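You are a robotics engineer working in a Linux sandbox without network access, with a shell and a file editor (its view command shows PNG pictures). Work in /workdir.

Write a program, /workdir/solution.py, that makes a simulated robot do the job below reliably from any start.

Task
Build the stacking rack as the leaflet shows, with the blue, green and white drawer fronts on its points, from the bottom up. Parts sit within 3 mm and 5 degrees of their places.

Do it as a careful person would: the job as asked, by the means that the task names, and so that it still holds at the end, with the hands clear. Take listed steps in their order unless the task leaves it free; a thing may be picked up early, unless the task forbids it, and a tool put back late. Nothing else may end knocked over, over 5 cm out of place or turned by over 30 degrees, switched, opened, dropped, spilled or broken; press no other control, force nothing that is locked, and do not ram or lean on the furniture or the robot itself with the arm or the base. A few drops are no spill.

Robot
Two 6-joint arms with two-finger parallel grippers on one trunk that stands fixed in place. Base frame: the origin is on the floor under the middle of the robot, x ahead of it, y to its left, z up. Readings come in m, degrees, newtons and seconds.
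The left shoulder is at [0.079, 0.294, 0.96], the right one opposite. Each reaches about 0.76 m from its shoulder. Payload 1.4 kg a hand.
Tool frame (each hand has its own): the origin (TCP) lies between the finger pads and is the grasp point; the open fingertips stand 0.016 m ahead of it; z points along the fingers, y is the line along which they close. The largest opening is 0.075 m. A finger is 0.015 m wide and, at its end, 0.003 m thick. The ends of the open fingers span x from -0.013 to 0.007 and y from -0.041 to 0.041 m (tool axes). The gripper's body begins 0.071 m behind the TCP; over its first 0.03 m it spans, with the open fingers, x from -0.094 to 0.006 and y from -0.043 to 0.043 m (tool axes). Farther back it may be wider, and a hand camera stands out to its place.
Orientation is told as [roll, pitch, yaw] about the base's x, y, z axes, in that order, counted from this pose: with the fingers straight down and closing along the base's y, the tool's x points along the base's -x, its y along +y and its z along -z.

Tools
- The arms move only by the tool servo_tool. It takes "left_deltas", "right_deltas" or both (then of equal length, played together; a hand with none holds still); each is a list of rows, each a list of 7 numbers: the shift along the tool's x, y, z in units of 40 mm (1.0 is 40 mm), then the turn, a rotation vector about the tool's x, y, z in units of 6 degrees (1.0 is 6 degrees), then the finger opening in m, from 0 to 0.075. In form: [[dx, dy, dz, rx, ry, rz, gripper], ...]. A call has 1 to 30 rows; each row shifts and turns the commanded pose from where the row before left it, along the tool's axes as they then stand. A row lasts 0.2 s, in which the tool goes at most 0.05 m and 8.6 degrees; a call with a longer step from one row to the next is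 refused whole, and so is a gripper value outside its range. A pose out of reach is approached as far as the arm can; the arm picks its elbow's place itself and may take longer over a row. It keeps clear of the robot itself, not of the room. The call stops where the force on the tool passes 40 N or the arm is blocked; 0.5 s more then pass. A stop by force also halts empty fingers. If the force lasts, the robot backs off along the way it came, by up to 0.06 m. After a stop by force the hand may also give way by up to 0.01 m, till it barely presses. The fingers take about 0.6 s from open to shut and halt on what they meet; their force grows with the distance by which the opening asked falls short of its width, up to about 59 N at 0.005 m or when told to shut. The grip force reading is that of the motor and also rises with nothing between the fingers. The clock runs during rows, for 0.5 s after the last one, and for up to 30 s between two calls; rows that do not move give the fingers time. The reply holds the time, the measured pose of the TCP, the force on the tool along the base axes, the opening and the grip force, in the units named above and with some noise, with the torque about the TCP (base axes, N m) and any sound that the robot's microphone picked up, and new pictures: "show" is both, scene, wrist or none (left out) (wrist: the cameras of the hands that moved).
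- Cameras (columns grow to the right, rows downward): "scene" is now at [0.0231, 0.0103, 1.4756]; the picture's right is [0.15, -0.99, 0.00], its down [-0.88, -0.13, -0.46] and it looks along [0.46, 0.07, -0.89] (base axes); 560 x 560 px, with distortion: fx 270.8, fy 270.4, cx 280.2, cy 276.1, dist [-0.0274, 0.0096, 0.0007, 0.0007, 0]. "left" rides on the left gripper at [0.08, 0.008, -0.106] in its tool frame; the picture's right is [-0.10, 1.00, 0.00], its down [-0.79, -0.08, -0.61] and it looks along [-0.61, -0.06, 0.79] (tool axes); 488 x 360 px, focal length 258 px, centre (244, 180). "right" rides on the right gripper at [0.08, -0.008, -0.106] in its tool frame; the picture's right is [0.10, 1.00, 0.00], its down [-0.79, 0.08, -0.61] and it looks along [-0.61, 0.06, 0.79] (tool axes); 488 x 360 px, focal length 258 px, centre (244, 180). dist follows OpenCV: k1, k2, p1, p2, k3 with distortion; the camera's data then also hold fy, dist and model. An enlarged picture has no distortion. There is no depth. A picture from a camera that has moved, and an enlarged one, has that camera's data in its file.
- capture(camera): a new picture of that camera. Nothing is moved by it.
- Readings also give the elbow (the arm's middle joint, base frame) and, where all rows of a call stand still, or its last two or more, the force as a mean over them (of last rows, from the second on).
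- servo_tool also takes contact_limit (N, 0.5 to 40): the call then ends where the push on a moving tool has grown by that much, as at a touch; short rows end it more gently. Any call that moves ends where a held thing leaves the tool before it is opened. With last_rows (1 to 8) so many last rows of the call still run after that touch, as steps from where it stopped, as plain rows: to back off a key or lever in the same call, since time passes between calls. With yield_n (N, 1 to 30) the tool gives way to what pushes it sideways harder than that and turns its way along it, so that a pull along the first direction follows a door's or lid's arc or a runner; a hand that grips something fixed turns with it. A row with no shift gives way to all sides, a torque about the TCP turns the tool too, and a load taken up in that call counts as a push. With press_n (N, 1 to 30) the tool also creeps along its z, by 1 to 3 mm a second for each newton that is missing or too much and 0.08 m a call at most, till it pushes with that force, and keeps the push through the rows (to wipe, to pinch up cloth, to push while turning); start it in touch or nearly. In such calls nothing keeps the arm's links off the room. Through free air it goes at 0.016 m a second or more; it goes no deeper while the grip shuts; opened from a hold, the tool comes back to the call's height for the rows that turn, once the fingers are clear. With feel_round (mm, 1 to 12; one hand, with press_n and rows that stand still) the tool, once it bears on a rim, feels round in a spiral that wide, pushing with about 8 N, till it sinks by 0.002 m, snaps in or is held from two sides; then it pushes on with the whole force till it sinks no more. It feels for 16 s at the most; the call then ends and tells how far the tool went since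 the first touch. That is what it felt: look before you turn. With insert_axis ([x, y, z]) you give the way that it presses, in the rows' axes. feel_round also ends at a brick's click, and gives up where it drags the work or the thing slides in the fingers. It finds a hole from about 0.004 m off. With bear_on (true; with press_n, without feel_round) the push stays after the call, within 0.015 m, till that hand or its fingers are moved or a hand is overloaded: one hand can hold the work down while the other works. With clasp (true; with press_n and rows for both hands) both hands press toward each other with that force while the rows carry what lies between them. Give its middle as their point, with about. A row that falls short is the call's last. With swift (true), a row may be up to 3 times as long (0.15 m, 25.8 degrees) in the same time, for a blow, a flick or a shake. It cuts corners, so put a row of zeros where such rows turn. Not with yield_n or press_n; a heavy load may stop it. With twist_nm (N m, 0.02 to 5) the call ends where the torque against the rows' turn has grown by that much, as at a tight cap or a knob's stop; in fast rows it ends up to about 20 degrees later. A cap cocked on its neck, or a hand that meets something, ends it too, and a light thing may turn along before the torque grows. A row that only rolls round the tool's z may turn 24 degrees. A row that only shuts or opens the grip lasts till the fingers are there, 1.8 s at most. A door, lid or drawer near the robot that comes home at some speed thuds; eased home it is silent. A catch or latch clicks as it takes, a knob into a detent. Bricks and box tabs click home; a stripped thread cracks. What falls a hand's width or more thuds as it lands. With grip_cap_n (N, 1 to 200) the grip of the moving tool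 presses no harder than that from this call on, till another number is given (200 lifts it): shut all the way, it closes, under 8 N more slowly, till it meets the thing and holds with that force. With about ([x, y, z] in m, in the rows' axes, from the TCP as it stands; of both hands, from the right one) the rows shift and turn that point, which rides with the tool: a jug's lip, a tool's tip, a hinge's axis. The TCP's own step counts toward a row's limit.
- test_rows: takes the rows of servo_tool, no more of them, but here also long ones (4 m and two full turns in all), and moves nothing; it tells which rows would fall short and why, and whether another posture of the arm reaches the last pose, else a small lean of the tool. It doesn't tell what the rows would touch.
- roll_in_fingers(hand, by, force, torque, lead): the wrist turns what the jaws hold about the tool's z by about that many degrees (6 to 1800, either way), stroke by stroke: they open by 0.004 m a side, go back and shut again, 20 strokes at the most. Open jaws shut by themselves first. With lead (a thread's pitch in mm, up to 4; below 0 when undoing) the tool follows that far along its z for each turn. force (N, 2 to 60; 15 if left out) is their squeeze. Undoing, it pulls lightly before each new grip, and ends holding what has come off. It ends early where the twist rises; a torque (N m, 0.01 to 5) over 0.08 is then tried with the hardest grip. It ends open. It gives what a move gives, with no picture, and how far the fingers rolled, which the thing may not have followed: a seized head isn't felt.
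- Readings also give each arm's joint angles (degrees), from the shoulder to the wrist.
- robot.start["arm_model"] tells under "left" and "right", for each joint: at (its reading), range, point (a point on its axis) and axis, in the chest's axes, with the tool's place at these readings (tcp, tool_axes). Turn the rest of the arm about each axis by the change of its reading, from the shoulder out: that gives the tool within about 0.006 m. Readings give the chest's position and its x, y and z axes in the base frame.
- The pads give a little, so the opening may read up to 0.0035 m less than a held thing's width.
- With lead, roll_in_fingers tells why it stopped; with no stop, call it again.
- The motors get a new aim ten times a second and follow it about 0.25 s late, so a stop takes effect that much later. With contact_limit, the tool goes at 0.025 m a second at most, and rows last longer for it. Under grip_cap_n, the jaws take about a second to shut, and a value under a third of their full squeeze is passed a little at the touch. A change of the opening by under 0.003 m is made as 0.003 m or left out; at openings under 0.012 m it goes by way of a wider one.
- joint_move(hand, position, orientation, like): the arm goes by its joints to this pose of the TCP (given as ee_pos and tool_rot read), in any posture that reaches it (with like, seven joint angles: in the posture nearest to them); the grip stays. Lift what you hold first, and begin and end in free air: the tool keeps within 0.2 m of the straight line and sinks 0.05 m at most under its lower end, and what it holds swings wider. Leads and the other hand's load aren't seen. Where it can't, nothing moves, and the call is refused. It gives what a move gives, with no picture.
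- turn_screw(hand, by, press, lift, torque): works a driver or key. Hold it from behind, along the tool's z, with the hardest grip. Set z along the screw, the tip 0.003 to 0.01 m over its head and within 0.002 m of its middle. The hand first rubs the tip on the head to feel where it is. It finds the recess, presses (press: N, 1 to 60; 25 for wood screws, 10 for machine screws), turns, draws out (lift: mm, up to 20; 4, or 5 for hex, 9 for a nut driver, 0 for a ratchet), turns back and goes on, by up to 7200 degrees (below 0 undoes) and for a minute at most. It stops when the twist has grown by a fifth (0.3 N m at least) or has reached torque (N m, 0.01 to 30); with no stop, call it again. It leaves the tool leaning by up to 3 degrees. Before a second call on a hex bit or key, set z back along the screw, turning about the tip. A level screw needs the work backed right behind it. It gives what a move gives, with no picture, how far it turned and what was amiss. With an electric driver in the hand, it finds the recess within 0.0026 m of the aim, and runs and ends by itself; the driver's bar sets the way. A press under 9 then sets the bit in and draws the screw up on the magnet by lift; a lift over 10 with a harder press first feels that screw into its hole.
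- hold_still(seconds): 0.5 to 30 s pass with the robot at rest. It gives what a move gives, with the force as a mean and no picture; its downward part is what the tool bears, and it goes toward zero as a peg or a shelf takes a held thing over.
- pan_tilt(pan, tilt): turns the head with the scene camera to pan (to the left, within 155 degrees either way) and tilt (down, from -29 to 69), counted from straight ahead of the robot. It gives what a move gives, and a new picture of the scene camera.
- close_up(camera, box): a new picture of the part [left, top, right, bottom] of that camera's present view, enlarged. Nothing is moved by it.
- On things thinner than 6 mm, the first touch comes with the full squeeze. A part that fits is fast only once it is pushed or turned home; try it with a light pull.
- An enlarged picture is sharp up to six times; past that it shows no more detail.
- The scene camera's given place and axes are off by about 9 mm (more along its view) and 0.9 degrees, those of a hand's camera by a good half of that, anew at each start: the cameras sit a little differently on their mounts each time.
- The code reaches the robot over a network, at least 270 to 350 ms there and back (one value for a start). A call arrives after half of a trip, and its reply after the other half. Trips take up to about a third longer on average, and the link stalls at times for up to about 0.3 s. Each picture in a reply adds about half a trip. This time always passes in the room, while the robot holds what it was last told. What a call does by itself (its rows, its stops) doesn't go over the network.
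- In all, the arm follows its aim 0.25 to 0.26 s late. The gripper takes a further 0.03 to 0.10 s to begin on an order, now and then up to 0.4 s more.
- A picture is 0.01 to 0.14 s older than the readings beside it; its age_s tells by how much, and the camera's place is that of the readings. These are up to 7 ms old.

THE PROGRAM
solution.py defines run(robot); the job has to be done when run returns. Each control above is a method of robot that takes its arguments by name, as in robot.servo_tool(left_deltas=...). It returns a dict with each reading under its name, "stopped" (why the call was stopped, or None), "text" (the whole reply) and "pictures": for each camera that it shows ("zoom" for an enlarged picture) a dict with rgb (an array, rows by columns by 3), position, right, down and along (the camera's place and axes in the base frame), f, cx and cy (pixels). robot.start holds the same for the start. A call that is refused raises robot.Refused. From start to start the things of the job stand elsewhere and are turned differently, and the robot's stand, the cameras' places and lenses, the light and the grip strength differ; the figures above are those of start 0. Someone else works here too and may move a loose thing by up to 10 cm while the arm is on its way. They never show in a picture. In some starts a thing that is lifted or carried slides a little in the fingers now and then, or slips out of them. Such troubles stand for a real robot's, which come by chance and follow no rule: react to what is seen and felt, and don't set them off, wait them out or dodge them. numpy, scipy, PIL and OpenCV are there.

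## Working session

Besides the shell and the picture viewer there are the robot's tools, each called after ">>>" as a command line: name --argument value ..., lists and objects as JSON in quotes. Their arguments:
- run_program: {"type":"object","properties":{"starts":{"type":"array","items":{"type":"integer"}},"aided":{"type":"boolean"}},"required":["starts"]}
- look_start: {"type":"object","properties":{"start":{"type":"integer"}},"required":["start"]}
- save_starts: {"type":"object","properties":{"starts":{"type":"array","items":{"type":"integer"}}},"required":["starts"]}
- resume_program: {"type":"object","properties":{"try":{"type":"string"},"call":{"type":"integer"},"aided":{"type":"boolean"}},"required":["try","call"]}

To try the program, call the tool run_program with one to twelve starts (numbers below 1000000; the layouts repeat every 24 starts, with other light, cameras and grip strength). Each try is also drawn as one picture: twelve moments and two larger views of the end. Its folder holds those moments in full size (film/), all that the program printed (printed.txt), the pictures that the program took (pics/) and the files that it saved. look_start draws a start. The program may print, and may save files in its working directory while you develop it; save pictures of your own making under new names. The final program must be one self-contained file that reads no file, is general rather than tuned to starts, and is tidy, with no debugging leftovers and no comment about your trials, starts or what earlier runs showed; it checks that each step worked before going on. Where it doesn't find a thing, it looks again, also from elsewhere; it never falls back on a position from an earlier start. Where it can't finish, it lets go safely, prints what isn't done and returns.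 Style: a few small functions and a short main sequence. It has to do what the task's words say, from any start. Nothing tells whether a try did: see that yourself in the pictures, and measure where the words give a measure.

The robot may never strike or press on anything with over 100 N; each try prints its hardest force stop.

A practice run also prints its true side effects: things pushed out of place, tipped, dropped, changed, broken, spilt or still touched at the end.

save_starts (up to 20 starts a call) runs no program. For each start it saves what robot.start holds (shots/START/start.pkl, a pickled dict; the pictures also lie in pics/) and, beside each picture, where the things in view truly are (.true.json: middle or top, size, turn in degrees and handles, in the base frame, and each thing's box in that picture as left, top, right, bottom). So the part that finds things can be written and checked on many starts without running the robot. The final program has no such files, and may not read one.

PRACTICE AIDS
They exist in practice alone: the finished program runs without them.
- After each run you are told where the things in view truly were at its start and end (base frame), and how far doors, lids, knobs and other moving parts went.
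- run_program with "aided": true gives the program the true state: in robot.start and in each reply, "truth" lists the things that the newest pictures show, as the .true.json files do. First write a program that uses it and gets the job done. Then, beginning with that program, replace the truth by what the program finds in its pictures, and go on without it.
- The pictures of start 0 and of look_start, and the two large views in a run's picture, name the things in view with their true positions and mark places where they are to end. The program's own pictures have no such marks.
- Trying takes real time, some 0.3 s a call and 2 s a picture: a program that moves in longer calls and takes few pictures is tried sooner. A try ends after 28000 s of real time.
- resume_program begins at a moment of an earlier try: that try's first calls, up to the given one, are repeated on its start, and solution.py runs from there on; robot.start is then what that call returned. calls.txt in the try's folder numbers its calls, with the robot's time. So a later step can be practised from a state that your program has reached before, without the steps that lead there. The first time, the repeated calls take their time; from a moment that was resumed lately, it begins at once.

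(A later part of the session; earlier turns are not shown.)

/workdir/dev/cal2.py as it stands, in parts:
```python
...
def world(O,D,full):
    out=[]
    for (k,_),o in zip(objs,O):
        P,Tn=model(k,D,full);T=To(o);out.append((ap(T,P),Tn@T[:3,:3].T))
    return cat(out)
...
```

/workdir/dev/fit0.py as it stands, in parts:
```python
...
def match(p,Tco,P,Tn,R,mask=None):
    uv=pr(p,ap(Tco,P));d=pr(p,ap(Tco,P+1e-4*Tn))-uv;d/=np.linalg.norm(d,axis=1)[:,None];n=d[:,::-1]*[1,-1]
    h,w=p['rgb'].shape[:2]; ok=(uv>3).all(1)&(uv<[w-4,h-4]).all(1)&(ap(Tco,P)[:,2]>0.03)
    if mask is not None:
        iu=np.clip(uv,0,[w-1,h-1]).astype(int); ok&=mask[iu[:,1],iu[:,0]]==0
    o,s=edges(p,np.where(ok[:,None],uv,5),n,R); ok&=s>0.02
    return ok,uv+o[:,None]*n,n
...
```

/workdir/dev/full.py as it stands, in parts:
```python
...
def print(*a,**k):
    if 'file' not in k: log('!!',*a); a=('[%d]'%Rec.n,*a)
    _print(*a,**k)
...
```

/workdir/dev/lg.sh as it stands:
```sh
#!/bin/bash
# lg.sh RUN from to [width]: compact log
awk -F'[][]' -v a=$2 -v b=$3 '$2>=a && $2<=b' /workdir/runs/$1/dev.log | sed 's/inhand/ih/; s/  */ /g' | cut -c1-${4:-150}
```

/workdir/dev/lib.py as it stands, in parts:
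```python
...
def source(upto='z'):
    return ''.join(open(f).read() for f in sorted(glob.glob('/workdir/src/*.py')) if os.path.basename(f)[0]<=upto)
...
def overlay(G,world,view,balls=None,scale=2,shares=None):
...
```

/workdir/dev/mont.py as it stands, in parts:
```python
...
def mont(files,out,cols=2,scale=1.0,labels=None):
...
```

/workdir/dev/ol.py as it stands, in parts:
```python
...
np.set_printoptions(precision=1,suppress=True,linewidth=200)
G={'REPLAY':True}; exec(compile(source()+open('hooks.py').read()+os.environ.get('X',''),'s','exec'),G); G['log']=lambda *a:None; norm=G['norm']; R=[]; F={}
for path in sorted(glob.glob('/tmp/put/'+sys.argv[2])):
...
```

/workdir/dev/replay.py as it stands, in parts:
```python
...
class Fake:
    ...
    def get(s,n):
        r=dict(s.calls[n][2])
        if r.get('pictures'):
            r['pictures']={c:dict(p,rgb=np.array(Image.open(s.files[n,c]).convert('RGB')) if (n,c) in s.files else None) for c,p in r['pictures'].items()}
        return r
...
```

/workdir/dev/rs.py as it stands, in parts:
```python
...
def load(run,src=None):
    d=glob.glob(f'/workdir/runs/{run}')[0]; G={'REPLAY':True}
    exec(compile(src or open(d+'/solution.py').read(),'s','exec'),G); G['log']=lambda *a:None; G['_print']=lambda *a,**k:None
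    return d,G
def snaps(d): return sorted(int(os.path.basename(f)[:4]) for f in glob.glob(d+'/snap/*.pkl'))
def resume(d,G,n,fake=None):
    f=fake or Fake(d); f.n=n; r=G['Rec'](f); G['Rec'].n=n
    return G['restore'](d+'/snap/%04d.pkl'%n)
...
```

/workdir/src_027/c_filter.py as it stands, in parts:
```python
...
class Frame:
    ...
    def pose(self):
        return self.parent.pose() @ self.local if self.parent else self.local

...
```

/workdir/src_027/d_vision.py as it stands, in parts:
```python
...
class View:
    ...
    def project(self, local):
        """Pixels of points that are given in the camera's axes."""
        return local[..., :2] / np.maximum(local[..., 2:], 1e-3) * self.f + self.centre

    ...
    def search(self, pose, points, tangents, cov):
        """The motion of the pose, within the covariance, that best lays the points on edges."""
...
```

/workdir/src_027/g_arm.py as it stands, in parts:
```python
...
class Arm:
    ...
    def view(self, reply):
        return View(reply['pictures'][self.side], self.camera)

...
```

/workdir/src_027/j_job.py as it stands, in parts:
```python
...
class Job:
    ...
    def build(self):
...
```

```bash
cd /workdir/dev; for s in 168 169 170 171 172 173 174 175 176 177 178 179; do echo "== $s"; python3 - /workdir/runs/027_start$s/dev.log <<'P'
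import sys,re
L=open(sys.argv[1]).read().split('\n')
i=next(i for i,l in enumerate(L) if 'fit done 17' in l and any('wh3' in x and 'FRONT head' in x for x in L[:i]))
out=[]
for l in L[i:]:
    m=re.match(r'\[(\d+)\] +(.*)',l)
    if not m: continue
    n,t=m.groups()
    if t.startswith('VEC'): out.append(' '.join(t[4:].strip('[] ').split()[:3]).replace(' ','/'))
    elif t.startswith('>> clasp'): out.append('[%s]%s'%(n,t.split()[3]))
    elif t.startswith('!!'): out.append('[%s]'%n+t[11:40])
    elif t.startswith('>> release'): out.append('REL')
    elif t.startswith('>> press'): out.append('PRESS')
    elif t.startswith('FRONT head'): out.append(t[11:].split('true')[0])
print(' '.join(out)[:900])
P
done
```

```text
== 168
[510]ti5 2.6/-26.3/29.3 0.8/1.5/16.7 0.6/-0.4/23.6 2.1/0.2/10.5 REL [527]ti4 4.9/22.1/30.8 0.8/-2.6/21.8 0.2/-0.5/22.9 0.4/-1.2/13.6 2./-1.6/13.1 REL wh3 [ 1.9 -2.4]  [551]wh3 REL wh3 [0.6 1.1]  [573] is built.
== 169
[450]ti4 2.4/24.7/23.2 0.1/-1.1/17. 0.5/-1.1/25. 1.3/1.2/20.8 0.8/0.6/23.2 1.7/0.2/13.4 3.2/-0.2/10.2 REL [469]ti5 1.2/-27.8/30. -0.4/-1./21.6 0.6/-1.1/22.4 0.3/0.1/22.2 0.2/-0.6/9.9 REL wh3 [-0.8 -1.2]  [492] is built.
== 170
wh3 [-1.3 -0. ]  [535]ti4 -1.2/-26./31.5 -0.3/0.7/19.9 1.6/0.3/11.4 REL [551]ti5 0.6/24.2/28.5 -1.2/-0./22.7 1.4/0.5/21.9 0.2/0.1/20.7 1.5/0./11.3 REL wh3 [-0.5 -1.7]  [575] is built.
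== 171
[446]ti4 -0.9/-22.2/30.1 0.3/3.5/17.7 -0.8/-0.5/23.5 0.9/-1.7/13.8 4.8/-0.8/12.7 REL [464]ti5 [475] the left arm fell short: out [479] the left arm fell short: out REL [497]ti5 1.4/28.8/28.3 1.9/0.5/19.7 -1.3/1.2/20.5 0.2/-0.2/22.3 1.1/-0.7/11.9 REL wh3 [ 0.7 -1. ]  [521] is built.
== 172
[470]ti4 -1.3/-27.2/25.4 -0.8/-0.4/18.2 0.6/0.1/22.8 1.3/-0.4/13.4 5.5/-1.2/14.3 0.6/-0.3/9.3 REL [488]ti5 3.3/28.9/31.4 -0.2/0.3/22.9 1.5/0.4/9.6 REL wh3 [ 0.1 -1. ]  [509] is built.
== 173
[507]ti4 3.1/-21.4/30.6 1.8/3./19.6 -2.4/-2.7/24.3 -0./0.6/22.8 1.5/0.4/9.8 REL [525]ti5 [533] the tie has slipped. [538] the tie has slipped. [542] the tie has slipped. [546] the tie has slipped. [550] the tie has slipped. [554] the tie has slipped. [558] the tie has slipped. [562] the tie has slipped. [566] the tie has slipped. [570] the tie has slipped. [574] the tie has slipped. [574]p: the work makes no headway. [583]ed: tie.
== 174
[458]ti4 2.8/25.3/29.6 -0.9/2.2/18.8 1.4/-1.1/23.2 0.8/-0.5/23.3 2.2/0.6/12.6 REL [476]ti5 0.2/-25.3/30.2 0.2/-0.9/23.4 0.9/0.5/13.2 1.6/-0.1/9.7 REL wh3 [-1.1 -3.2]  [499]wh3 REL wh3 [ 0.8 -0.1]  [521] is built.
== 175
[431]ti4 0.1/-29.4/33. -0.6/-0.7/17.7 0.9/0.8/24.9 -0.3/-1.4/24.9 -0.6/0.3/20.2 0.9/-0.9/13.3 4.2/-0.8/14. 0.9/-0.1/9. REL [451]ti5 -3.5/27.3/29.4 -2./-2.1/23.2 1.2/0.4/20.3 -0.3/1./22.7 -1.1/0.6/20.5 -0.2/-0.9/23.8 0.3/1.6/18.8 4./2./18.8 0.2/5.3/15.3 -2.2/5.5/28.6 -1.1/24.2/29.5 0.3/1.4/22.2 -0.4/-0.8/28.1 1.1/0.2/21.9 0.2/0.2/22.3 0.4/6.2/13.9 3.1/6.1/13.9 -0.2/6.3/15.4 -2.9/5.3/26.2 -2.1/24.6/26.8 1.3/2./17.1 2.9/-1./26.9 2.7/0.2/23.2 2.5/6.2/14. 4.9/6.5/13.9 2./6.6/14.8 0.3/7.1/24.1 -1.6/24.9/28.5 -0.2/3.2/18.6 1./1.4/23.6 0.1/1.4/22.8 0.1/7.4/13.9 3.2/7.7/13.8 -0.2/7.6/15.2 -2.5/6.9/27.2 0.1/24./29.7 2.9/-1.5/26.1 2.9/-1.9/24.1 1.1/-3.4/25.5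 0.8/-1.6/23.7 1.4/2.7/16.6 2.3/3.1/15.8 0.9/3./17.2 1.5/-0.2/24.9 -5.8/23.2/22.6 -6.9/4.1/18.5 -3.4/2.2/21.3 -2.2/1.3/22.3 -2.9/0.9/21.8 -2./6.1/12.3 REL wh3 [4.  8.4]  [532]wh3 REL [551] a tie is out of reach. [559]ti5 0.9/26.7/28.9 -0.7/-0.3/
== 176
[509]ti5 -0.9/23.8/23.6 -0.5/-0.3/17. 1.3/1.1/22.4 -0.8/0.3/21.3 -0.2/0.4/14.8 4.6/-0.2/15.1 2./-0.5/9.8 REL [529]ti4 4./-26.5/29.3 -1./1.1/18. 3.4/0.8/19.1 0.6/0.7/23. 0.5/0.6/12.2 REL [546] the tie does not sit right. [554] a tie is out of reach. [560] a tie is out of reach. [566] a tie is out of reach. [572] a tie is out of reach. [578] a tie is out of reach. [584] a tie is out of reach. [590] a tie is out of reach. [596] a tie is out of reach. [602] a tie is out of reach. [608] a tie is out of reach. [608]p: the work makes no headway. [608]ed: tie.
== 177
[523]ti4 -1.5/27.2/29.8 -0.7/-1.1/16.8 -0.9/0.2/20.7 1.6/1.8/14.3 2.1/2./14.3 0.3/0.6/14.9 0.6/2./32.5 -0.5/25.6/37.4 -1.7/2./21.9 1.7/-0.1/22.6 0.5/1.1/21.5 0./1.1/22.5 -0.2/0.4/21. 1.1/0.3/14. 3.2/0.7/14.7 2.3/-0.9/10.5 REL [554]ti5 1./-24.3/29.9 -1./-2./19.3 0.7/0.5/24.6 0.7/-1.3/21.3 -0.7/0.3/20. 0.9/0./8.8 REL wh3 [ 0.3 -2.9]  [579]wh3 REL wh3 [0.3 0.4]  [601] is built.
== 178
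[507]ti4 5.1/30.2/25.3 -0.5/-1.6/19.5 1.5/0.8/25.2 0.3/0.7/23. 1.2/1.5/13.6 3.2/0.5/12.1 REL [526]ti5 0.1/-25.7/29.9 -2.1/-0.3/20.1 0.8/0.1/23.6 0.3/-0.2/10.1 REL wh3 [ 0.2 -1.7]  [549] is built.
== 179
[423]ti5 0.7/24.6/29.9 -0.5/-0.9/21.5 0.1/-0.6/20.6 1./0.3/9.8 REL [440]ti4 1.8/-25.7/29. -0.5/2.2/21.4 -0.3/-0.4/22.4 1.4/-0.2/12.1 REL wh3 [-0.7 -1.1]  [463] is built.
```

View /workdir/runs/027_start176/film.png

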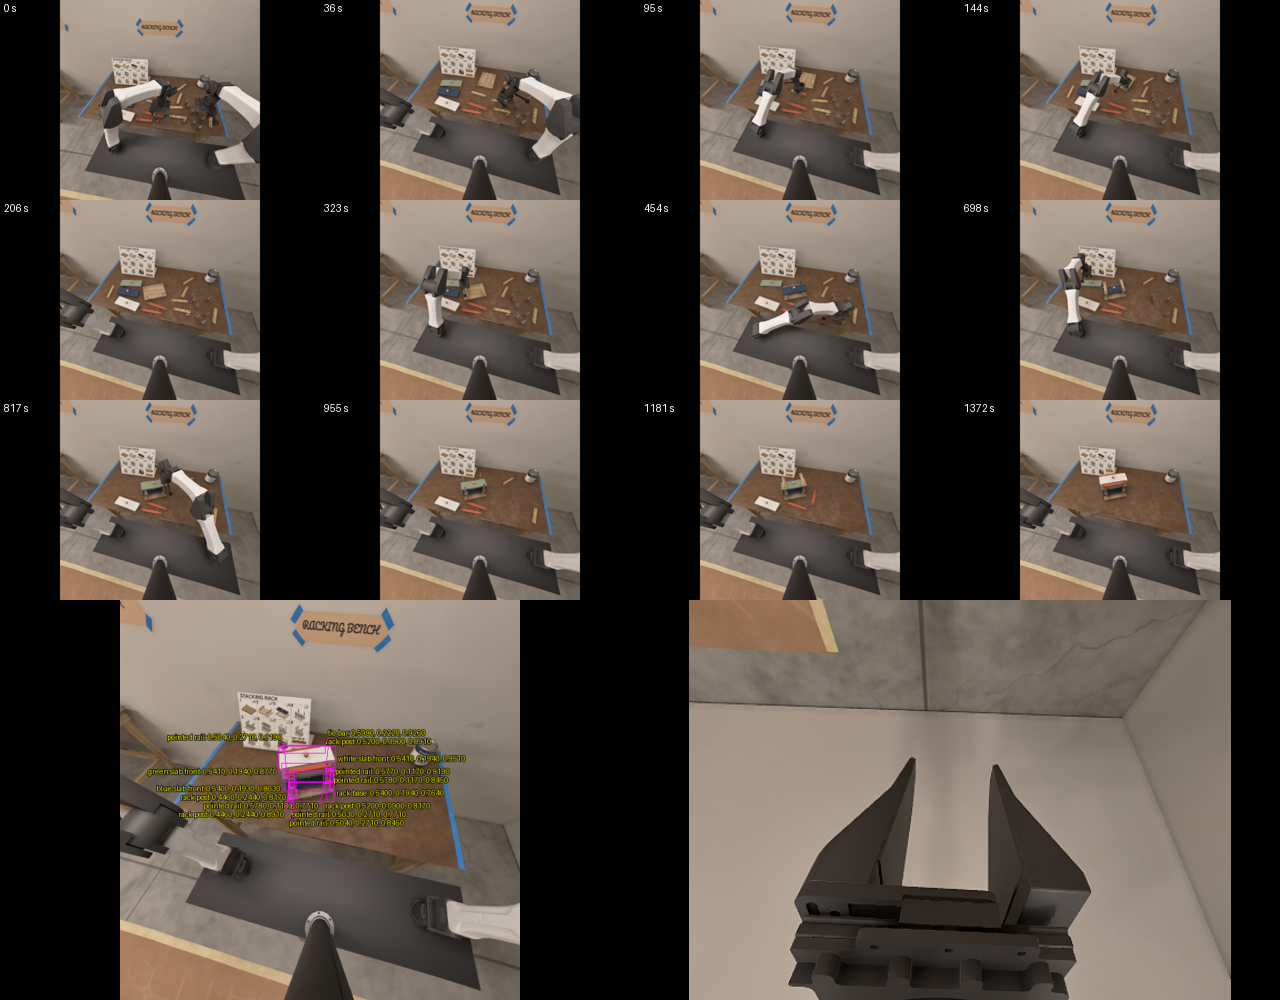

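```bash
cd /workdir/dev; cat show.py; sed -n 1,60p replay.py; cat rs.py; ./lg.sh 027_start176 540 556 170; ls ../runs/027_start176/pics | tail -70 | tr '\n' ' '
```

```text
"""show.py RUN n..: raw wrist pictures of a resumed run"""
from rs import *
d='/workdir/runs/'+sys.argv[1]; C=[];fh=open(d+'/calls.pkl','rb')
try:
    while 1: C.append(pickle.load(fh))
except EOFError: pass
F={}
for cam in('left','right'):
    files=sorted(glob.glob(f'{d}/pics/*_{cam}.png'),key=lambda f:int(os.path.basename(f).split('_')[0])); ns=[n for n,c in enumerate(C) if cam in (c[2].get('pictures') or {})]
    F.update(zip(ns[::-1],files[::-1]))
ns=list(map(int,sys.argv[2:])); box=eval(os.environ.get('BOX','(0,0,488,360)')); sc=float(os.environ.get('SC',1))
ims=[np.array((lambda i:i.resize((int(i.width*sc),int(i.height*sc)),Image.BICUBIC))(Image.open(F[n]).convert('RGB').crop(box))) for n in ns]
mont(ims,'/workdir/v/a.png',min(len(ims),int(os.environ.get('COLS',3))),1,ns)
"""replay.py RUN [experiment files] ; env SHOW=call numbers, QUIET"""
from lib import *
import numpy as np
class End(BaseException): pass
class Fake:
    class Refused(Exception): pass
    def __init__(s,d):
        s.d=d;f=open(d+'/calls.pkl','rb');s.calls=[]
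        try:
            while 1: s.calls.append(pickle.load(f))
        except (EOFError,pickle.UnpicklingError): pass
        s.files={}
        for cam in ('left','right','scene','zoom'):
            files=sorted(glob.glob(f'{d}/pics/*_{cam}.png'),key=lambda f:int(os.path.basename(f).split('_')[0])); ns=[(n,cam) for n,c in enumerate(s.calls) if cam in (c[2].get('pictures') or {})]
            s.files.update(zip(ns[::-1],files[::-1]) if len(files)!=len(ns) else zip(ns,files))
        s.n=0;s.start=s.get(0);s.strict=True
    def get(s,n):
        r=dict(s.calls[n][2])
        if r.get('pictures'):
            r['pictures']={c:dict(p,rgb=np.array(Image.open(s.files[n,c]).convert('RGB')) if (n,c) in s.files else None) for c,p in r['pictures'].items()}
        return r
    def __getattr__(s,name):
        def f(**k):
            s.n+=1
            if s.n>=len(s.calls) or s.n>int(os.environ.get('UPTO',1e9)): raise End
            if s.calls[s.n][0]!=name or set(k)!=set(s.calls[s.n][1]) or k.get('show')!=s.calls[s.n][1].get('show'): print('DIVERGED at',s.n,name,s.calls[s.n][0]); raise End
            return s.get(s.n)
        return f
def replay(run,src=None,on_view=None,quiet=False):
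    d=glob.glob(f'/workdir/runs/{run}')[0]; G={'REPLAY':True,'ON_VIEW':on_view and (lambda *a:on_view(G,*a))}
    exec(compile(src or open(d+'/solution.py').read(),'solution.py','exec'),G)
    if quiet: G['log']=lambda *a:None
    try: G["run"](Fake(d))
    except Exception as e: print("TROUBLE",repr(e))
    except End: pass
    return G
if __name__=='__main__':
    show=[int(x) for x in os.environ.get('SHOW','').split()];ims=[];lab=[]
    if show: os.environ.setdefault('UPTO',str(max(show)))
    def on_view(G,world,view,balls,out):
        if G['Rec'].n in show:
            sc=float(os.environ.get('SC',1.6)); lab.append(G['Rec'].n)
            if view.size[0]<600:
                b=(np.array(eval(os.environ.get('BOX','(0,0,488,360)')))*sc).astype(int); ims.append(overlay(G,world,view,balls,sc,out)[b[1]:b[3],b[0]:b[2]])
            else:
                z=float(os.environ.get('HZ',1.5)); o=overlay(G,world,view,balls,z,out) if not os.environ.get('RAW') else np.array(Image.fromarray(view.rgb).resize((int(1800*z),int(1200*z)),Image.BICUBIC))
                at=world.base.pose()[:3,3]+[0,0,.1] if not os.environ.get('AT') else np.array(eval(os.environ['AT']))
                u,v=(view.project(G['apply'](G['invert'](view.camera.pose()),at[None]))[0]*z).astype(int); w,h=int(244*sc),int(180*sc)
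                ims.append(o[max(v-h,0):v+h,max(u-w,0):u+w])
    src=source()+''.join(open('/workdir/dev/'+f).read() for f in sys.argv[2:]) if len(sys.argv)>2 else None
    replay(sys.argv[1],src,on_view,bool(os.environ.get('QUIET',show)))
    if ims: mont(ims,'/workdir/v/a.png',min(len(ims),int(os.environ.get('COLS',2))),1,lab)
"""replay from a snapshot: G,job,go = resume(run, snap, src)"""
from replay import *
def load(run,src=None):
    d=glob.glob(f'/workdir/runs/{run}')[0]; G={'REPLAY':True}
    exec(compile(src or open(d+'/solution.py').read(),'s','exec'),G); G['log']=lambda *a:None; G['_print']=lambda *a,**k:None
    return d,G
def snaps(d): return sorted(int(os.path.basename(f)[:4]) for f in glob.glob(d+'/snap/*.pkl'))
def resume(d,G,n,fake=None):
    f=fake or Fake(d); f.n=n; r=G['Rec'](f); G['Rec'].n=n
    return G['restore'](d+'/snap/%04d.pkl'%n)
def first(d,done):
    import re
    L=open(d+'/dev.log').read().split('\n')
    for l,nx in zip(L,L[1:]):
        m=re.match(r'\[(\d+)\] == fit done (\d+)',l)
        if m and int(m[2])==done and 'inspect' not in nx: return int(m[1])
[540] see cam1.7mm/0.34 wh3:0.99 ti5:0.95 bl1:0.87 po15:0.69 *ti4:0.93 ih [ 0.1 -0. 0. -0. -0.1 -0. ]
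[540] VEC [-1. 1.1 18. 0.2 0.4]
[540] misfit 1.6 18.6
[541] see cam3.6mm/0.30 wh3:1.00 ti5:0.96 bl1:0.98 po15:0.65 *ti4:0.93 ih [ 0. -0. 0. -0. -0. 0.]
[541] VEC [ 3.4 0.8 19.1 0.1 0.1]
[541] misfit 3.5 19.2
[542] see cam0.4mm/0.06 wh3:0.98 ti5:0.95 bl1:0.98 po15:0.62 *ti4:0.92 ih [ 0. -0. 0. -0. 0. 0.]
[542] VEC [ 0.6 0.7 23. 0.2 -0. ]
[542] misfit 1.2 23.1
[543] see cam0.4mm/0.11 wh3:0.98 ti5:0.95 bl1:0.99 po15:0.80 *ti4:0.93 ih [-0. 0. -0. -0. 0. 0.]
[543] VEC [ 0.5 0.6 12.2 0.2 -0.3]
[543] misfit 1.0 12.6
[543] misfit 1.0 12.6
[543] misfit 1.0 12.6
[543] >> release width 22.8 t=1322
[546] see cam1.5mm/0.40 wh3:0.97 ti5:0.78 bl1:0.98 gr2:0.27 po16:0.10 po15:0.81 *ti4:0.96
[546] misfit 0.5 11.0
[546] !! Trouble: the tie does not sit right.
[547] == survey done 18
[554] see cam0.3mm/0.01 wh3:0.80 ba0:0.93 bl1:0.92 gr2:0.92 ti5:0.94 po16:0.80 po14:0.97 po19:0.87 ra7:0.96 po17:0.84 ra9:0.86 ra10:0.83 ra6:0.84 ra8:0.92 ra11:0.97 po15:
[554] == fit done 18
[554] misfit 5.2 15.6
[554] misfit 5.2 15.6
[554] !! Trouble: a tie is out of reach.
[554] == survey done 18
633_zoom.json 633_zoom.png 634_zoom.json 634_zoom.png 635_zoom.json 635_zoom.png 636_zoom.json 636_zoom.png 637_zoom.json 637_zoom.png 638_zoom.json 638_zoom.png 639_zoom.json 639_zoom.png 640_zoom.json 640_zoom.png 641_zoom.json 641_zoom.png 642_zoom.json 642_zoom.png 643_zoom.json 643_zoom.png 644_zoom.json 644_zoom.png 645_zoom.json 645_zoom.png 646_zoom.json 646_zoom.png 647_zoom.json 647_zoom.png 648_zoom.json 648_zoom.png 649_zoom.json 649_zoom.png 650_zoom.json 650_zoom.png 651_zoom.json 651_zoom.png 652_zoom.json 652_zoom.png 653_zoom.json 653_zoom.png 654_zoom.json 654_zoom.png 655_zoom.json 655_zoom.png 656_zoom.json 656_zoom.png 657_zoom.json 657_zoom.png 658_zoom.json 658_zoom.png 659_zoom.json 659_zoom.png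 660_zoom.json 660_zoom.png 661_zoom.json 661_zoom.png 662_zoom.json 662_zoom.png 663_zoom.json 663_zoom.png 664_zoom.json 664_zoom.png 665_zoom.json 665_zoom.png 666_zoom.json 666_zoom.png 667_zoom.json 667_zoom.png 
```

```bash
cd /workdir/dev; cat > rv.py <<'E'
"""rv.py RUN n..: overlays, replayed from the last snapshot before the first n (env NEW=1: with the present source)"""
from rs import *
ns=list(map(int,sys.argv[2:])); src=source()+''.join(open(f).read() for f in('hooks.py','full.py')) if os.environ.get('NEW') else None
d,G=load(sys.argv[1],src); os.environ['UPTO']=str(max(ns)); ims=[];lab=[]
if os.environ.get('V'): G['log']=lambda *a:print(G['Rec'].n,*a)
def on_view(world,view,balls,out):
    if G['Rec'].n not in ns or G['Rec'].n in lab: return
    sc=float(os.environ.get('SC',1.3)); lab.append(G['Rec'].n)
    if view.size[0]<600:
        b=(np.array(eval(os.environ.get('BOX','(0,0,488,360)')))*sc).astype(int); o=overlay(G,world,view,balls,sc,out) if not os.environ.get('RAW') else np.array(Image.fromarray(view.rgb).resize((int(488*sc),int(360*sc)),Image.BICUBIC)); ims.append(o[b[1]:b[3],b[0]:b[2]])
    else:
        z=float(os.environ.get('HZ',1.5)); o=overlay(G,world,view,balls,z,out) if not os.environ.get('RAW') else np.array(Image.fromarray(view.rgb).resize(tuple((view.size*z).astype(int)),Image.BICUBIC))
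        at=world.base.pose()[:3,3]+[0,0,.14] if not os.environ.get('AT') else np.array(eval(os.environ['AT']))
        u,v=(view.project(G['apply'](G['invert'](view.camera.pose()),at[None]))[0]*z).astype(int); w,h=int(244*sc),int(180*sc)
        ims.append(o[max(v-h,0):v+h,max(u-w,0):u+w])
G['ON_VIEW']=on_view
job=resume(d,G,max(s for s in snaps(d) if s<min(ns))); G['JOB']=job
try: job.build()
except End: pass
except Exception as e: print('EXC',repr(e))
mont(ims,'/workdir/v/a.png',min(len(ims),int(os.environ.get('COLS',2))),1,lab)
E
python3 rv.py 027_start176 542 543 546 554
```

```text
(no output)
```

View /workdir/v/a.png

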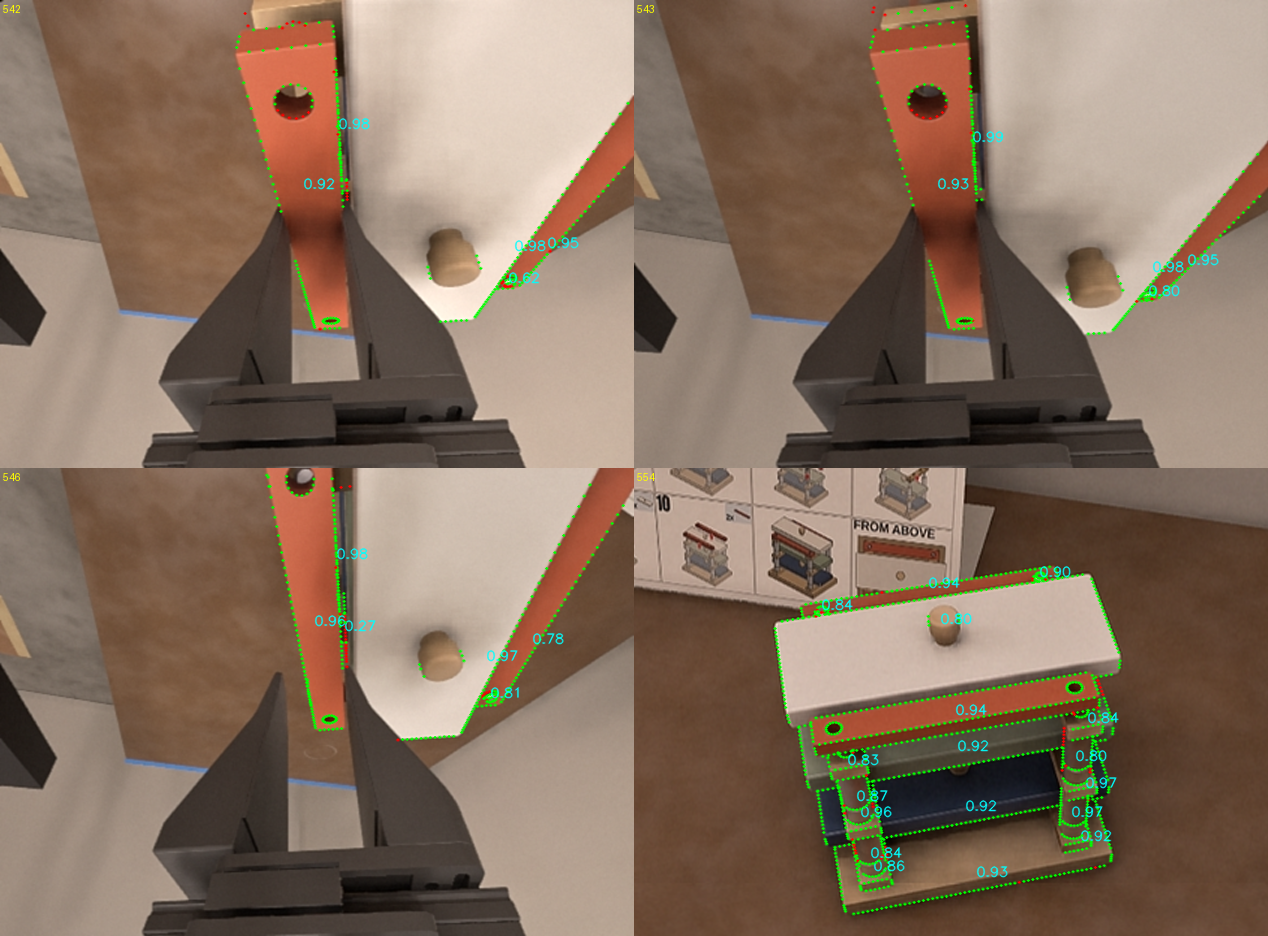

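```bash
cd /workdir/dev; ./lg.sh 027_start175 424 470 170 | grep -v misfit; echo; ./lg.sh 027_start173 525 543 170; echo; ./lg.sh 027_start171 464 490 170
```

```text
[424] see cam0.5mm/0.10 po12:0.85 po18:0.75 ra7:0.92 *wh3:0.95
[424] == fit done 17
[424] == inspect done 17
[424] FRONT wrist wh3 [-0.8 -0.5] 
[424] == survey done 17
[431] see cam0.0mm/0.00 ti4:0.74 ti5:0.81 wh3:0.95 po16:0.86 po19:0.86 ra7:0.91 ra6:0.91 ba0:0.88 po12:0.82 po13:0.88 ra9:0.82 po17:0.90 po18:0.77 po14:0.78 bl1:0.97 gr2:
[431] FRONT head wh3 [-0.3 0.5] 
[431] offs wh3 [-0.3 0.5 0.1] True
[431] == rescue done 17
[431] == fit done 17
[431] >> clasp left ti4 cost 0.5 skew 0 pitch 18 at [0.48 0.04 0.74] grip [-31. 0. 24.] head 0 t=0
[434] see cam1.0mm/0.05 *ti4:0.85
[435] see cam0.6mm/0.11 *ti4:0.81
[439] see cam0.0mm/0.00 *ti4:0.93 ih [ 2. 0.2 -0.9 0.2 -1. 0.1]
[439] >> put ti4 [0.51 0.3 0.92] t=1041
[441] see cam0.2mm/0.13 wh3:0.99 po18:0.89 po12:0.87 po15:0.82 ra10:0.87 ra7:0.91 ra8:0.77 po19:0.76 ra6:0.95 *ti4:0.91 ih [ 0.1 0. -0.1 0.1 0. 0. ]
[441] VEC [ 0.1 -29.4 33. -0.3 -0.2]
[442] see cam0.7mm/0.11 wh3:0.97 po19:0.86 ra7:0.82 *ti4:0.92 ih [ 0.1 0. -0. 0.1 -0. -0. ]
[442] VEC [-0.6 -0.7 17.7 0.1 -0.1]
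[443] see cam0.6mm/0.18 wh3:0.98 po19:0.87 *ti4:0.91 ih [-0. 0. 0. 0.1 0. -0. ]
[443] VEC [ 0.9 0.8 24.9 0.2 -0. ]
[444] see cam1.0mm/0.36 wh3:0.98 bl1:0.96 po19:0.89 *ti4:0.91 ih [-0.1 0. 0. 0.1 0. -0. ]
[444] VEC [-0.3 -1.4 24.9 -0.4 0.2]
[445] see cam0.5mm/0.09 wh3:0.98 po19:0.82 ra7:0.76 *ti4:0.90 ih [ 0. 0. -0. 0. -0. 0.]
[445] VEC [-0.6 0.3 20.2 0. -0. ]
[446] see cam0.6mm/0.18 wh3:0.99 bl1:0.98 po19:0.74 ra7:0.91 *ti4:0.91 ih [ 0. -0. -0. -0. -0. -0.]
[446] VEC [ 0.9 -0.9 13.3 -0.1 -0.6]
[447] see cam0.4mm/0.13 wh3:0.98 bl1:0.97 po19:0.84 *ti4:0.91 ih [ 0. 0. -0. 0. -0. -0.]
[447] VEC [ 4.2 -0.8 14. -0.2 -0.6]
[448] see cam0.5mm/0.15 wh3:0.98 bl1:0.96 ra7:0.86 po19:0.88 *ti4:0.91 ih [ 0. -0. -0. 0. -0. 0.]
[448] VEC [ 0.9 -0.1 9. 0. -0.6]
[448] >> release width 22.9 t=1066
[451] see cam3.2mm/0.72 wh3:0.99 bl1:0.99 ra6:0.82 gr2:0.97 po19:0.92 po12:0.53 po18:0.60 *ti4:0.90
[451] == fit done 18
[451] >> clasp left ti5 cost 2.1 skew 0 pitch 26 at [0.29 0.31 0.74] grip [-46. 0. 24.] head -0 t=1072
[453] see cam2.6mm/0.44 ra9:0.92 bl1:0.97 po17:0.86 ba0:0.89 ra11:0.83 po16:0.77 po14:0.95 gr2:0.93 ra7:0.64 po12:0.98 *ti5:0.85
[454] see cam1.0mm/0.16 ra9:0.92 ra11:0.81 ba0:0.97 po17:0.80 po14:0.87 bl1:0.72 *ti5:0.75
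[455] see cam0.5mm/0.12 ra9:0.86 ra11:0.81 ba0:0.99 po17:0.78 po14:0.94 bl1:0.73 *ti5:0.72
[456] see cam0.5mm/0.13 ra9:0.85 ra11:0.77 ba0:0.99 po17:0.77 po14:0.92 bl1:0.78 *ti5:0.81
[460] see cam0.6mm/0.15 ra9:0.90 ra11:0.84 ba0:0.89 po17:0.88 gr2:0.80 bl1:0.93 po14:0.93 *ti5:0.96 ih [-2.4 -0.2 -0.8 -0.1 0.6 0.1]
[460] >> put ti5 [0.41 0.37 0.92] t=1097
[463] see cam0.7mm/0.22 wh3:0.97 po16:0.91 ra7:0.79 ti4:0.98 ba0:0.99 gr2:0.91 po18:0.66 *ti5:0.95 ih [-0.1 -0. -0.1 -0.1 -0. 0. ]
[463] VEC [-3.5 27.3 29.4 0.2 0.4]
[464] see cam0.8mm/0.24 wh3:0.95 ti4:0.97 ra7:0.80 po16:0.83 po12:0.80 ba0:0.93 po18:0.80 *ti5:0.95 ih [-0.1 0.1 -0. 0. 0. -0.1]
[464] VEC [-2. -2.1 23.2 -0.6 0.2]
[465] see cam0.3mm/0.07 wh3:0.94 ti4:0.96 ra7:0.85 po16:0.79 po18:0.86 *ti5:0.95 ih [-0.1 -0.1 -0.1 -0. 0. 0. ]
[465] VEC [ 1.2 0.4 20.3 0.2 -0.4]
[466] see cam0.5mm/0.15 wh3:0.96 ti4:0.98 ra7:0.84 po16:0.77 po18:0.82 *ti5:0.95 ih [-0. -0. -0. -0. 0. 0.]
[466] VEC [-0.3 1. 22.7 0.2 0. ]
[467] see cam0.4mm/0.16 wh3:0.92 ti4:0.98 ra7:0.84 ba0:0.78 po16:0.85 po18:0.85 *ti5:0.95 ih [-0. -0. 0. -0. -0. 0.]
[467] VEC [-1.1 0.6 20.5 -0.4 0.1]
[468] see cam0.3mm/0.06 wh3:0.98 ti4:0.97 ra7:0.84 po16:0.79 po18:0.79 ba0:0.79 *ti5:0.95 ih [-0. 0. -0. -0. 0. -0.]
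[468] VEC [-0.2 -0.9 23.8 -0.1 -0.1]
[469] see cam0.3mm/0.13 wh3:0.29 ti4:0.02 ra7:0.80 ba0:0.86 po16:0.82 po18:0.15 *ti5:0.95 ih [ 0. 0. 0. -0. -0. -0.]
[469] VEC [ 0.3 1.6 18.8 -0.1 -0.8]
[470] see cam0.3mm/0.09 wh3:0.28 ti4:0.00 ra7:0.35 ba0:0.88 po16:0.74 po18:0.02 *ti5:0.95 ih [ 0. -0. -0. -0. -0. 0.]
[470] VEC [ 4. 2. 18.8 0. -0.7]

[525] see cam1.2mm/0.20 wh3:1.00 bl1:0.75 ra7:0.92 po14:0.87 po19:0.72 gr2:0.88 *ti4:0.93
[525] misfit 0.5 -0.3
[525] == fit done 18
[525] >> clasp left ti5 cost 3.5 skew 0 pitch 54 at [0.3 0.38 0.74] grip [-54. 0. 21.] head 0 t=1289
[527] see cam2.8mm/0.67 po18:0.87 ra10:0.78 ba0:0.71 ra8:0.96 ra9:0.84 po15:0.91 ra6:0.91 bl1:0.77 wh3:0.68 po12:0.97 po14:0.93 *ti5:0.69
[528] see cam1.3mm/0.23 ra11:0.82 ra9:0.92 ra8:0.89 po18:0.82 ra10:0.92 bl1:0.67 ba0:0.52 po15:0.86 *ti5:0.89
[529] see cam0.4mm/0.08 ra11:0.83 ra8:0.92 ra9:0.87 po18:0.82 ra10:0.89 bl1:0.66 ba0:0.46 po15:0.87 *ti5:0.84
[533] see cam1.3mm/0.16 po18:0.88 ra9:0.87 ra10:0.84 ra8:0.92 ba0:0.65 bl1:0.65 po15:0.86 ra11:0.95 ih [ 0. 0. 0. 0. -0. -0.]
[533] !! Trouble: the tie has slipped.
[535] >> put ti5 [0.54 0.1 0.74] t=1312
[538] see cam0.0mm/0.00 ih [ 0. 0. 0. 0. -0. -0.]
[538] !! Trouble: the tie has slipped.
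[540] >> put ti5 [0.49 0.06 0.74] t=1330
[542] see cam0.0mm/0.00 ih [ 0. 0. 0. 0. -0. -0.]
[542] !! Trouble: the tie has slipped.

[464] see cam0.5mm/0.16 wh3:0.99 ra9:0.86 po18:0.83 po15:0.75 *ti4:0.92
[464] misfit 0.5 -1.0
[464] == fit done 18
[464] >> clasp left ti5 cost 4.1 skew 0 pitch 34 at [0.3 0.27 0.74] grip [-74. 0. 23.] head -0 t=1046
[467] see cam2.6mm/0.46 ra6:0.87 bl1:0.95 ra11:0.78 po19:0.93 ba0:0.84 gr2:0.84 po12:0.89 ra7:0.87 *ti5:0.86
[468] see cam1.5mm/0.37 ra11:0.85 ra6:0.82 ba0:0.86 po19:0.65 po12:0.90 bl1:0.67 *ti5:0.86
[469] see cam0.4mm/0.14 ra11:0.78 ra6:0.81 ba0:0.89 po19:0.76 po12:0.69 bl1:0.64 *ti5:0.88
[473] see cam1.1mm/0.28 ra6:0.88 ra11:0.84 po19:0.90 ba0:0.74 po12:0.80 bl1:0.84 *ti5:0.93 ih [-1.6 0.4 -1.9 0. -0.9 -0.4]
[473] >> put ti5 [0.4 0.37 0.92] t=1068
[475] !! Trouble: the left arm fell short: out of reach.
[477] >> put ti5 [0.5 0.11 0.74] t=1076
[479] !! Trouble: the left arm fell short: out of reach.
[481] >> put ti5 [0.52 0.13 0.74] t=1083
[483] see cam0.7mm/0.04 ra11:0.92 ba0:0.62 po12:0.90 po14:0.85 ra6:0.89 gr2:0.85 ra8:0.86 bl1:0.79 ra9:0.90 *ti5:0.92 ih [-0.4 -0.3 1.2 -0. 0.9 0.2]
[484] see cam0.8mm/0.12 po12:0.95 ra11:0.88 ra6:0.86 bl1:0.89 ba0:0.70 ra8:0.92 *ti5:0.92 ih [-0.2 0. 0.4 0. 0.3 -0. ]
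[484] misfit 0.6 22.1
[485] see cam0.2mm/0.02 po12:0.90 ra11:0.85 bl1:0.90 ba0:0.69 ra6:0.87 ra8:0.84 *ti5:0.94 ih [-0.1 -0.2 0.3 -0. 0.2 0.1]
[485] misfit 0.8 17.4
[486] see cam0.6mm/0.03 po12:0.86 bl1:0.87 ra11:0.82 ba0:0.52 ra8:0.84 ra10:0.49 *ti5:0.93 ih [-0.1 -0.2 0.2 -0. 0.2 0.1]
[486] misfit 2.4 0.6
[486] >> release width 22.7 t=1100
[489] see cam1.6mm/0.12 ra11:0.92 ba0:0.56 po12:0.85 ra6:0.92 ra8:0.74 bl1:0.76 gr2:0.84 ra9:0.93 po14:0.60 *ti5:0.82
[489] == survey done 18
```

```bash
cd /workdir/dev; SC=0.85 COLS=3 python3 rv.py 027_start175 468 469 472 474 476 480; cp ../v/a.png ../v/b.png; SC=0.85 COLS=3 python3 rv.py 027_start173 529 533 538; python3 -c "
from PIL import Image
a,b=Image.open('/workdir/v/b.png'),Image.open('/workdir/v/a.png'); c=Image.new('RGB',(max(a.width,b.width),a.height+b.height)); c.paste(a,(0,0)); c.paste(b,(0,a.height)); c.save('/workdir/v/a.png')"; ./lg.sh 027_start175 471 482 150 | grep -v misfit
```

```text
[471] see cam0.9mm/0.29 wh3:0.15 ti4:0.03 ra7:0.76 ba0:0.98 po16:0.94 *ti5:0.94 ih [-0.1 -0.1 -0. -0. 0. 0. ]
[471] VEC [ 0.2 5.3 15.3 0.6 -1.4]
[473] see cam3.9mm/0.92 wh3:0.88 ti4:0.89 ra7:0.77 ba0:0.86 po16:0.67 po18:0.82 *ti5:0.94 ih [-0.1 0. -0.1 -0. 0. -0. ]
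[473] VEC [-2.2 5.5 28.6 0.6 -1.3]
[475] see cam0.4mm/0.20 wh3:0.92 po16:0.47 ti4:0.96 ra7:0.68 ba0:0.87 gr2:0.64 *ti5:0.93 ih [ 0.1 -0. 0.1 0. -0. 0. ]
[475] VEC [-1.1 24.2 29.5 -0.3 0.1]
[476] see cam0.7mm/0.16 wh3:0.88 ti4:0.85 ra7:0.77 po16:0.70 po18:0.65 *ti5:0.95 ih [ 0. -0. 0. 0. -0. 0.]
[476] VEC [ 0.3 1.4 22.2 0.3 0. ]
[477] see cam1.3mm/0.27 wh3:0.88 ti4:0.93 ra7:0.86 po16:0.53 po18:0.77 ba0:0.48 *ti5:0.95 ih [ 0. 0. 0. -0. -0. -0.]
[477] VEC [-0.4 -0.8 28.1 0.2 -0.3]
[478] see cam1.7mm/0.60 wh3:0.95 ti4:0.91 ra7:0.76 ba0:0.93 po16:0.69 po18:0.62 *ti5:0.93 ih [ 0.1 0. -0.5 0. -0.7 -0. ]
[478] VEC [ 1.1 0.2 21.9 -0.6 0.3]
[479] see cam0.5mm/0.11 wh3:0.92 ti4:0.93 ra7:0.81 po16:0.82 po18:0.69 ba0:0.60 *ti5:0.95 ih [ 0. 0. -0. 0. -0.1 -0. ]
[479] VEC [ 0.2 0.2 22.3 -0.2 0.3]
[480] see cam0.6mm/0.13 wh3:0.19 ti4:0.01 ra7:0.70 ba0:0.85 po16:0.85 *ti5:0.95 ih [-0. -0. -0. 0. -0. 0.]
[480] VEC [ 0.4 6.2 13.9 -0.1 -0.6]
[481] see cam0.5mm/0.16 wh3:0.19 ti4:0.00 ra7:0.30 ba0:0.93 po16:0.88 *ti5:0.94 ih [ 0. -0. -0. 0. -0. 0.]
[481] VEC [ 3.1 6.1 13.9 0.1 -0.5]
[482] see cam0.5mm/0.17 wh3:0.22 ti4:0.03 ra7:0.63 ba0:0.88 po16:0.63 gr2:0.89 *ti5:0.95 ih [-0. -0. -0. -0. -0. 0.]
[482] VEC [-0.2 6.3 15.4 0.4 -1.3]
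```

View /workdir/v/a.png

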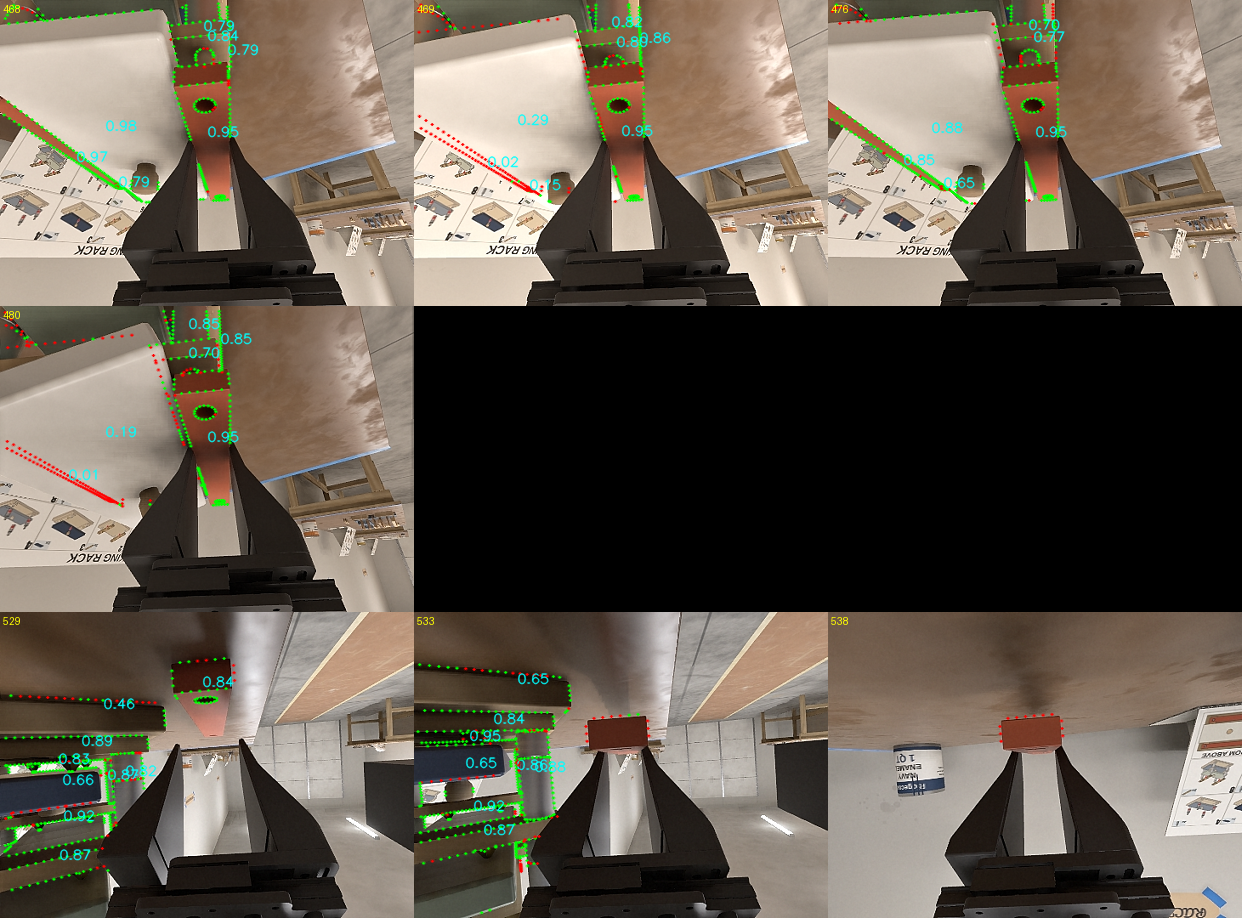

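```bash
cd /workdir/dev; cat > /tmp/q.py <<'E'
import sys; sys.path.insert(0,'/workdir/dev')
from rs import *
f=Fake('/workdir/runs/027_start171')
for n in (473,474,475,476,477,478,479,480,481):
    name,k,r=f.calls[n]; print(n,name,len(k.get('left_deltas',[])),r['left_ee_pos'],r['left_joint angles'],[l for l in r['text'].split('\n') if 'reach' in l][:1])
d,G=load('027_start175')
for n in (431,451):
    j=G['restore'](d+'/snap/%04d.pkl'%n); print(n,[ (s.part.local[:2,3]*1e3).round(1) for s in j.steps if s.name=='white front'])
print({k:v['range'] for k,v in enumerate(f.start['arm_model']['left']['joints'])} if 'joints' in f.start['arm_model']['left'] else f.start['arm_model']['left'].keys())
E
python3 /tmp/q.py; python3 - <<'P'
import glob,re,collections
import numpy as np
H=collections.defaultdict(list)
for f in sorted(glob.glob('/workdir/runs/02[17]_*/dev.log')):
    done=0;on=False
    for l in open(f):
        m=re.search(r'== fit done (\d+)',l)
        if m: done=int(m[1])
        m=re.search(r'>> put (\w\w)\d+ \[ *(\S+) +(\S+) +(\S+?) *\]',l)
        if m: on=float(m[4])>0.755 and not 'pull' in prev; k=m[1]
        if '>> release' in l or '!!' in l: on=False
        prev=l
        if on and ' see ' in l:
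            top='ba0' if done<3 else 'bl1' if done<10 else 'gr2' if done<17 else 'wh3'
            m=re.search(top+r':([\d.]+)',l)
            if m:
                H[k].append(float(m[1]))
                if float(m[1])<0.5: print(f[-20:-8],l[:5],k,top,m[1],end='; ')
print()
for k,v in H.items(): print(k,len(v),np.percentile(v,[0,1,5,50]))
P
```

```text
473 servo_tool 1 [0.2944, 0.3329, 0.7994] [-22.1, 15.1, 0.0, 134.9, 42.1, 56.4, -111.0] []
474 servo_tool 30 [0.1978, 0.2944, 0.8296] [-22.8, -13.0, 0.0, 154.6, 51.0, 56.2, -111.9] ["left hand out of reach, approached as far as the arm can: row 4 (row 4: the arm would meet the robot's body; short by 0.007 m and 0.0 degrees)"]
475 joint_move 0 [0.1977, 0.2947, 0.8295] [-23.0, -12.9, 0.0, 154.6, 51.0, 56.2, -112.1] []
476 servo_tool 3 [0.1977, 0.2946, 0.8295] [-23.0, -12.9, 0.0, 154.6, 51.0, 56.2, -112.1] []
477 servo_tool 8 [0.1963, 0.2955, 0.8694] [-23.6, -19.4, 0.0, 148.4, 64.3, 56.2, -112.8] []
478 servo_tool 25 [0.1691, 0.2659, 0.8885] [-7.5, -34.5, 0.0, 149.7, 69.0, 59.0, -94.8] ["left hand out of reach, approached as far as the arm can: row 2 (row 2: the arm would meet the robot's body; short by 0.015 m and 2.0 degrees)"]
479 joint_move 0 [0.1696, 0.2661, 0.8884] [-7.6, -34.4, 0.0, 149.7, 68.9, 59.0, -94.9] []
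480 servo_tool 3 [0.1695, 0.2661, 0.8884] [-7.6, -34.4, 0.0, 149.7, 68.9, 59.0, -94.8] []
481 servo_tool 8 [0.1682, 0.2669, 0.9276] [-8.3, -35.2, 0.0, 141.2, 79.3, 58.9, -95.6] []
431 [array([-0.3,  0.5])]
451 [array([-0.2,  3.5])]
dict_keys(['at', 'range', 'point', 'axis', 'slides', 'tcp', 'tool_axes'])
021_start152 [573] ti wh3 0.31; 027_start175 [469] ti wh3 0.29; 027_start175 [470] ti wh3 0.28; 027_start175 [471] ti wh3 0.15; 027_start175 [480] ti wh3 0.19; 027_start175 [481] ti wh3 0.19; 027_start175 [482] ti wh3 0.22; 027_start175 [490] ti wh3 0.27; 027_start175 [491] ti wh3 0.21; 027_start175 [492] ti wh3 0.22; 027_start175 [500] ti wh3 0.19; 027_start175 [501] ti wh3 0.19; 027_start175 [502] ti wh3 0.20; 027_start175 [511] ti wh3 0.26; 027_start175 [512] ti wh3 0.20; 027_start175 [513] ti wh3 0.21; 027_start175 [522] ti wh3 0.35; 
ra 701 [0.75 0.82 0.86 0.93]
bl 114 [0.69   0.7178 0.8065 0.9   ]
po 806 [0.52   0.7905 0.85   0.94  ]
gr 48 [0.9    0.9    0.9135 0.95  ]
ti 449 [0.15   0.1948 0.684  0.93  ]
wh 56 [0.88 0.88 0.89 0.93]
```

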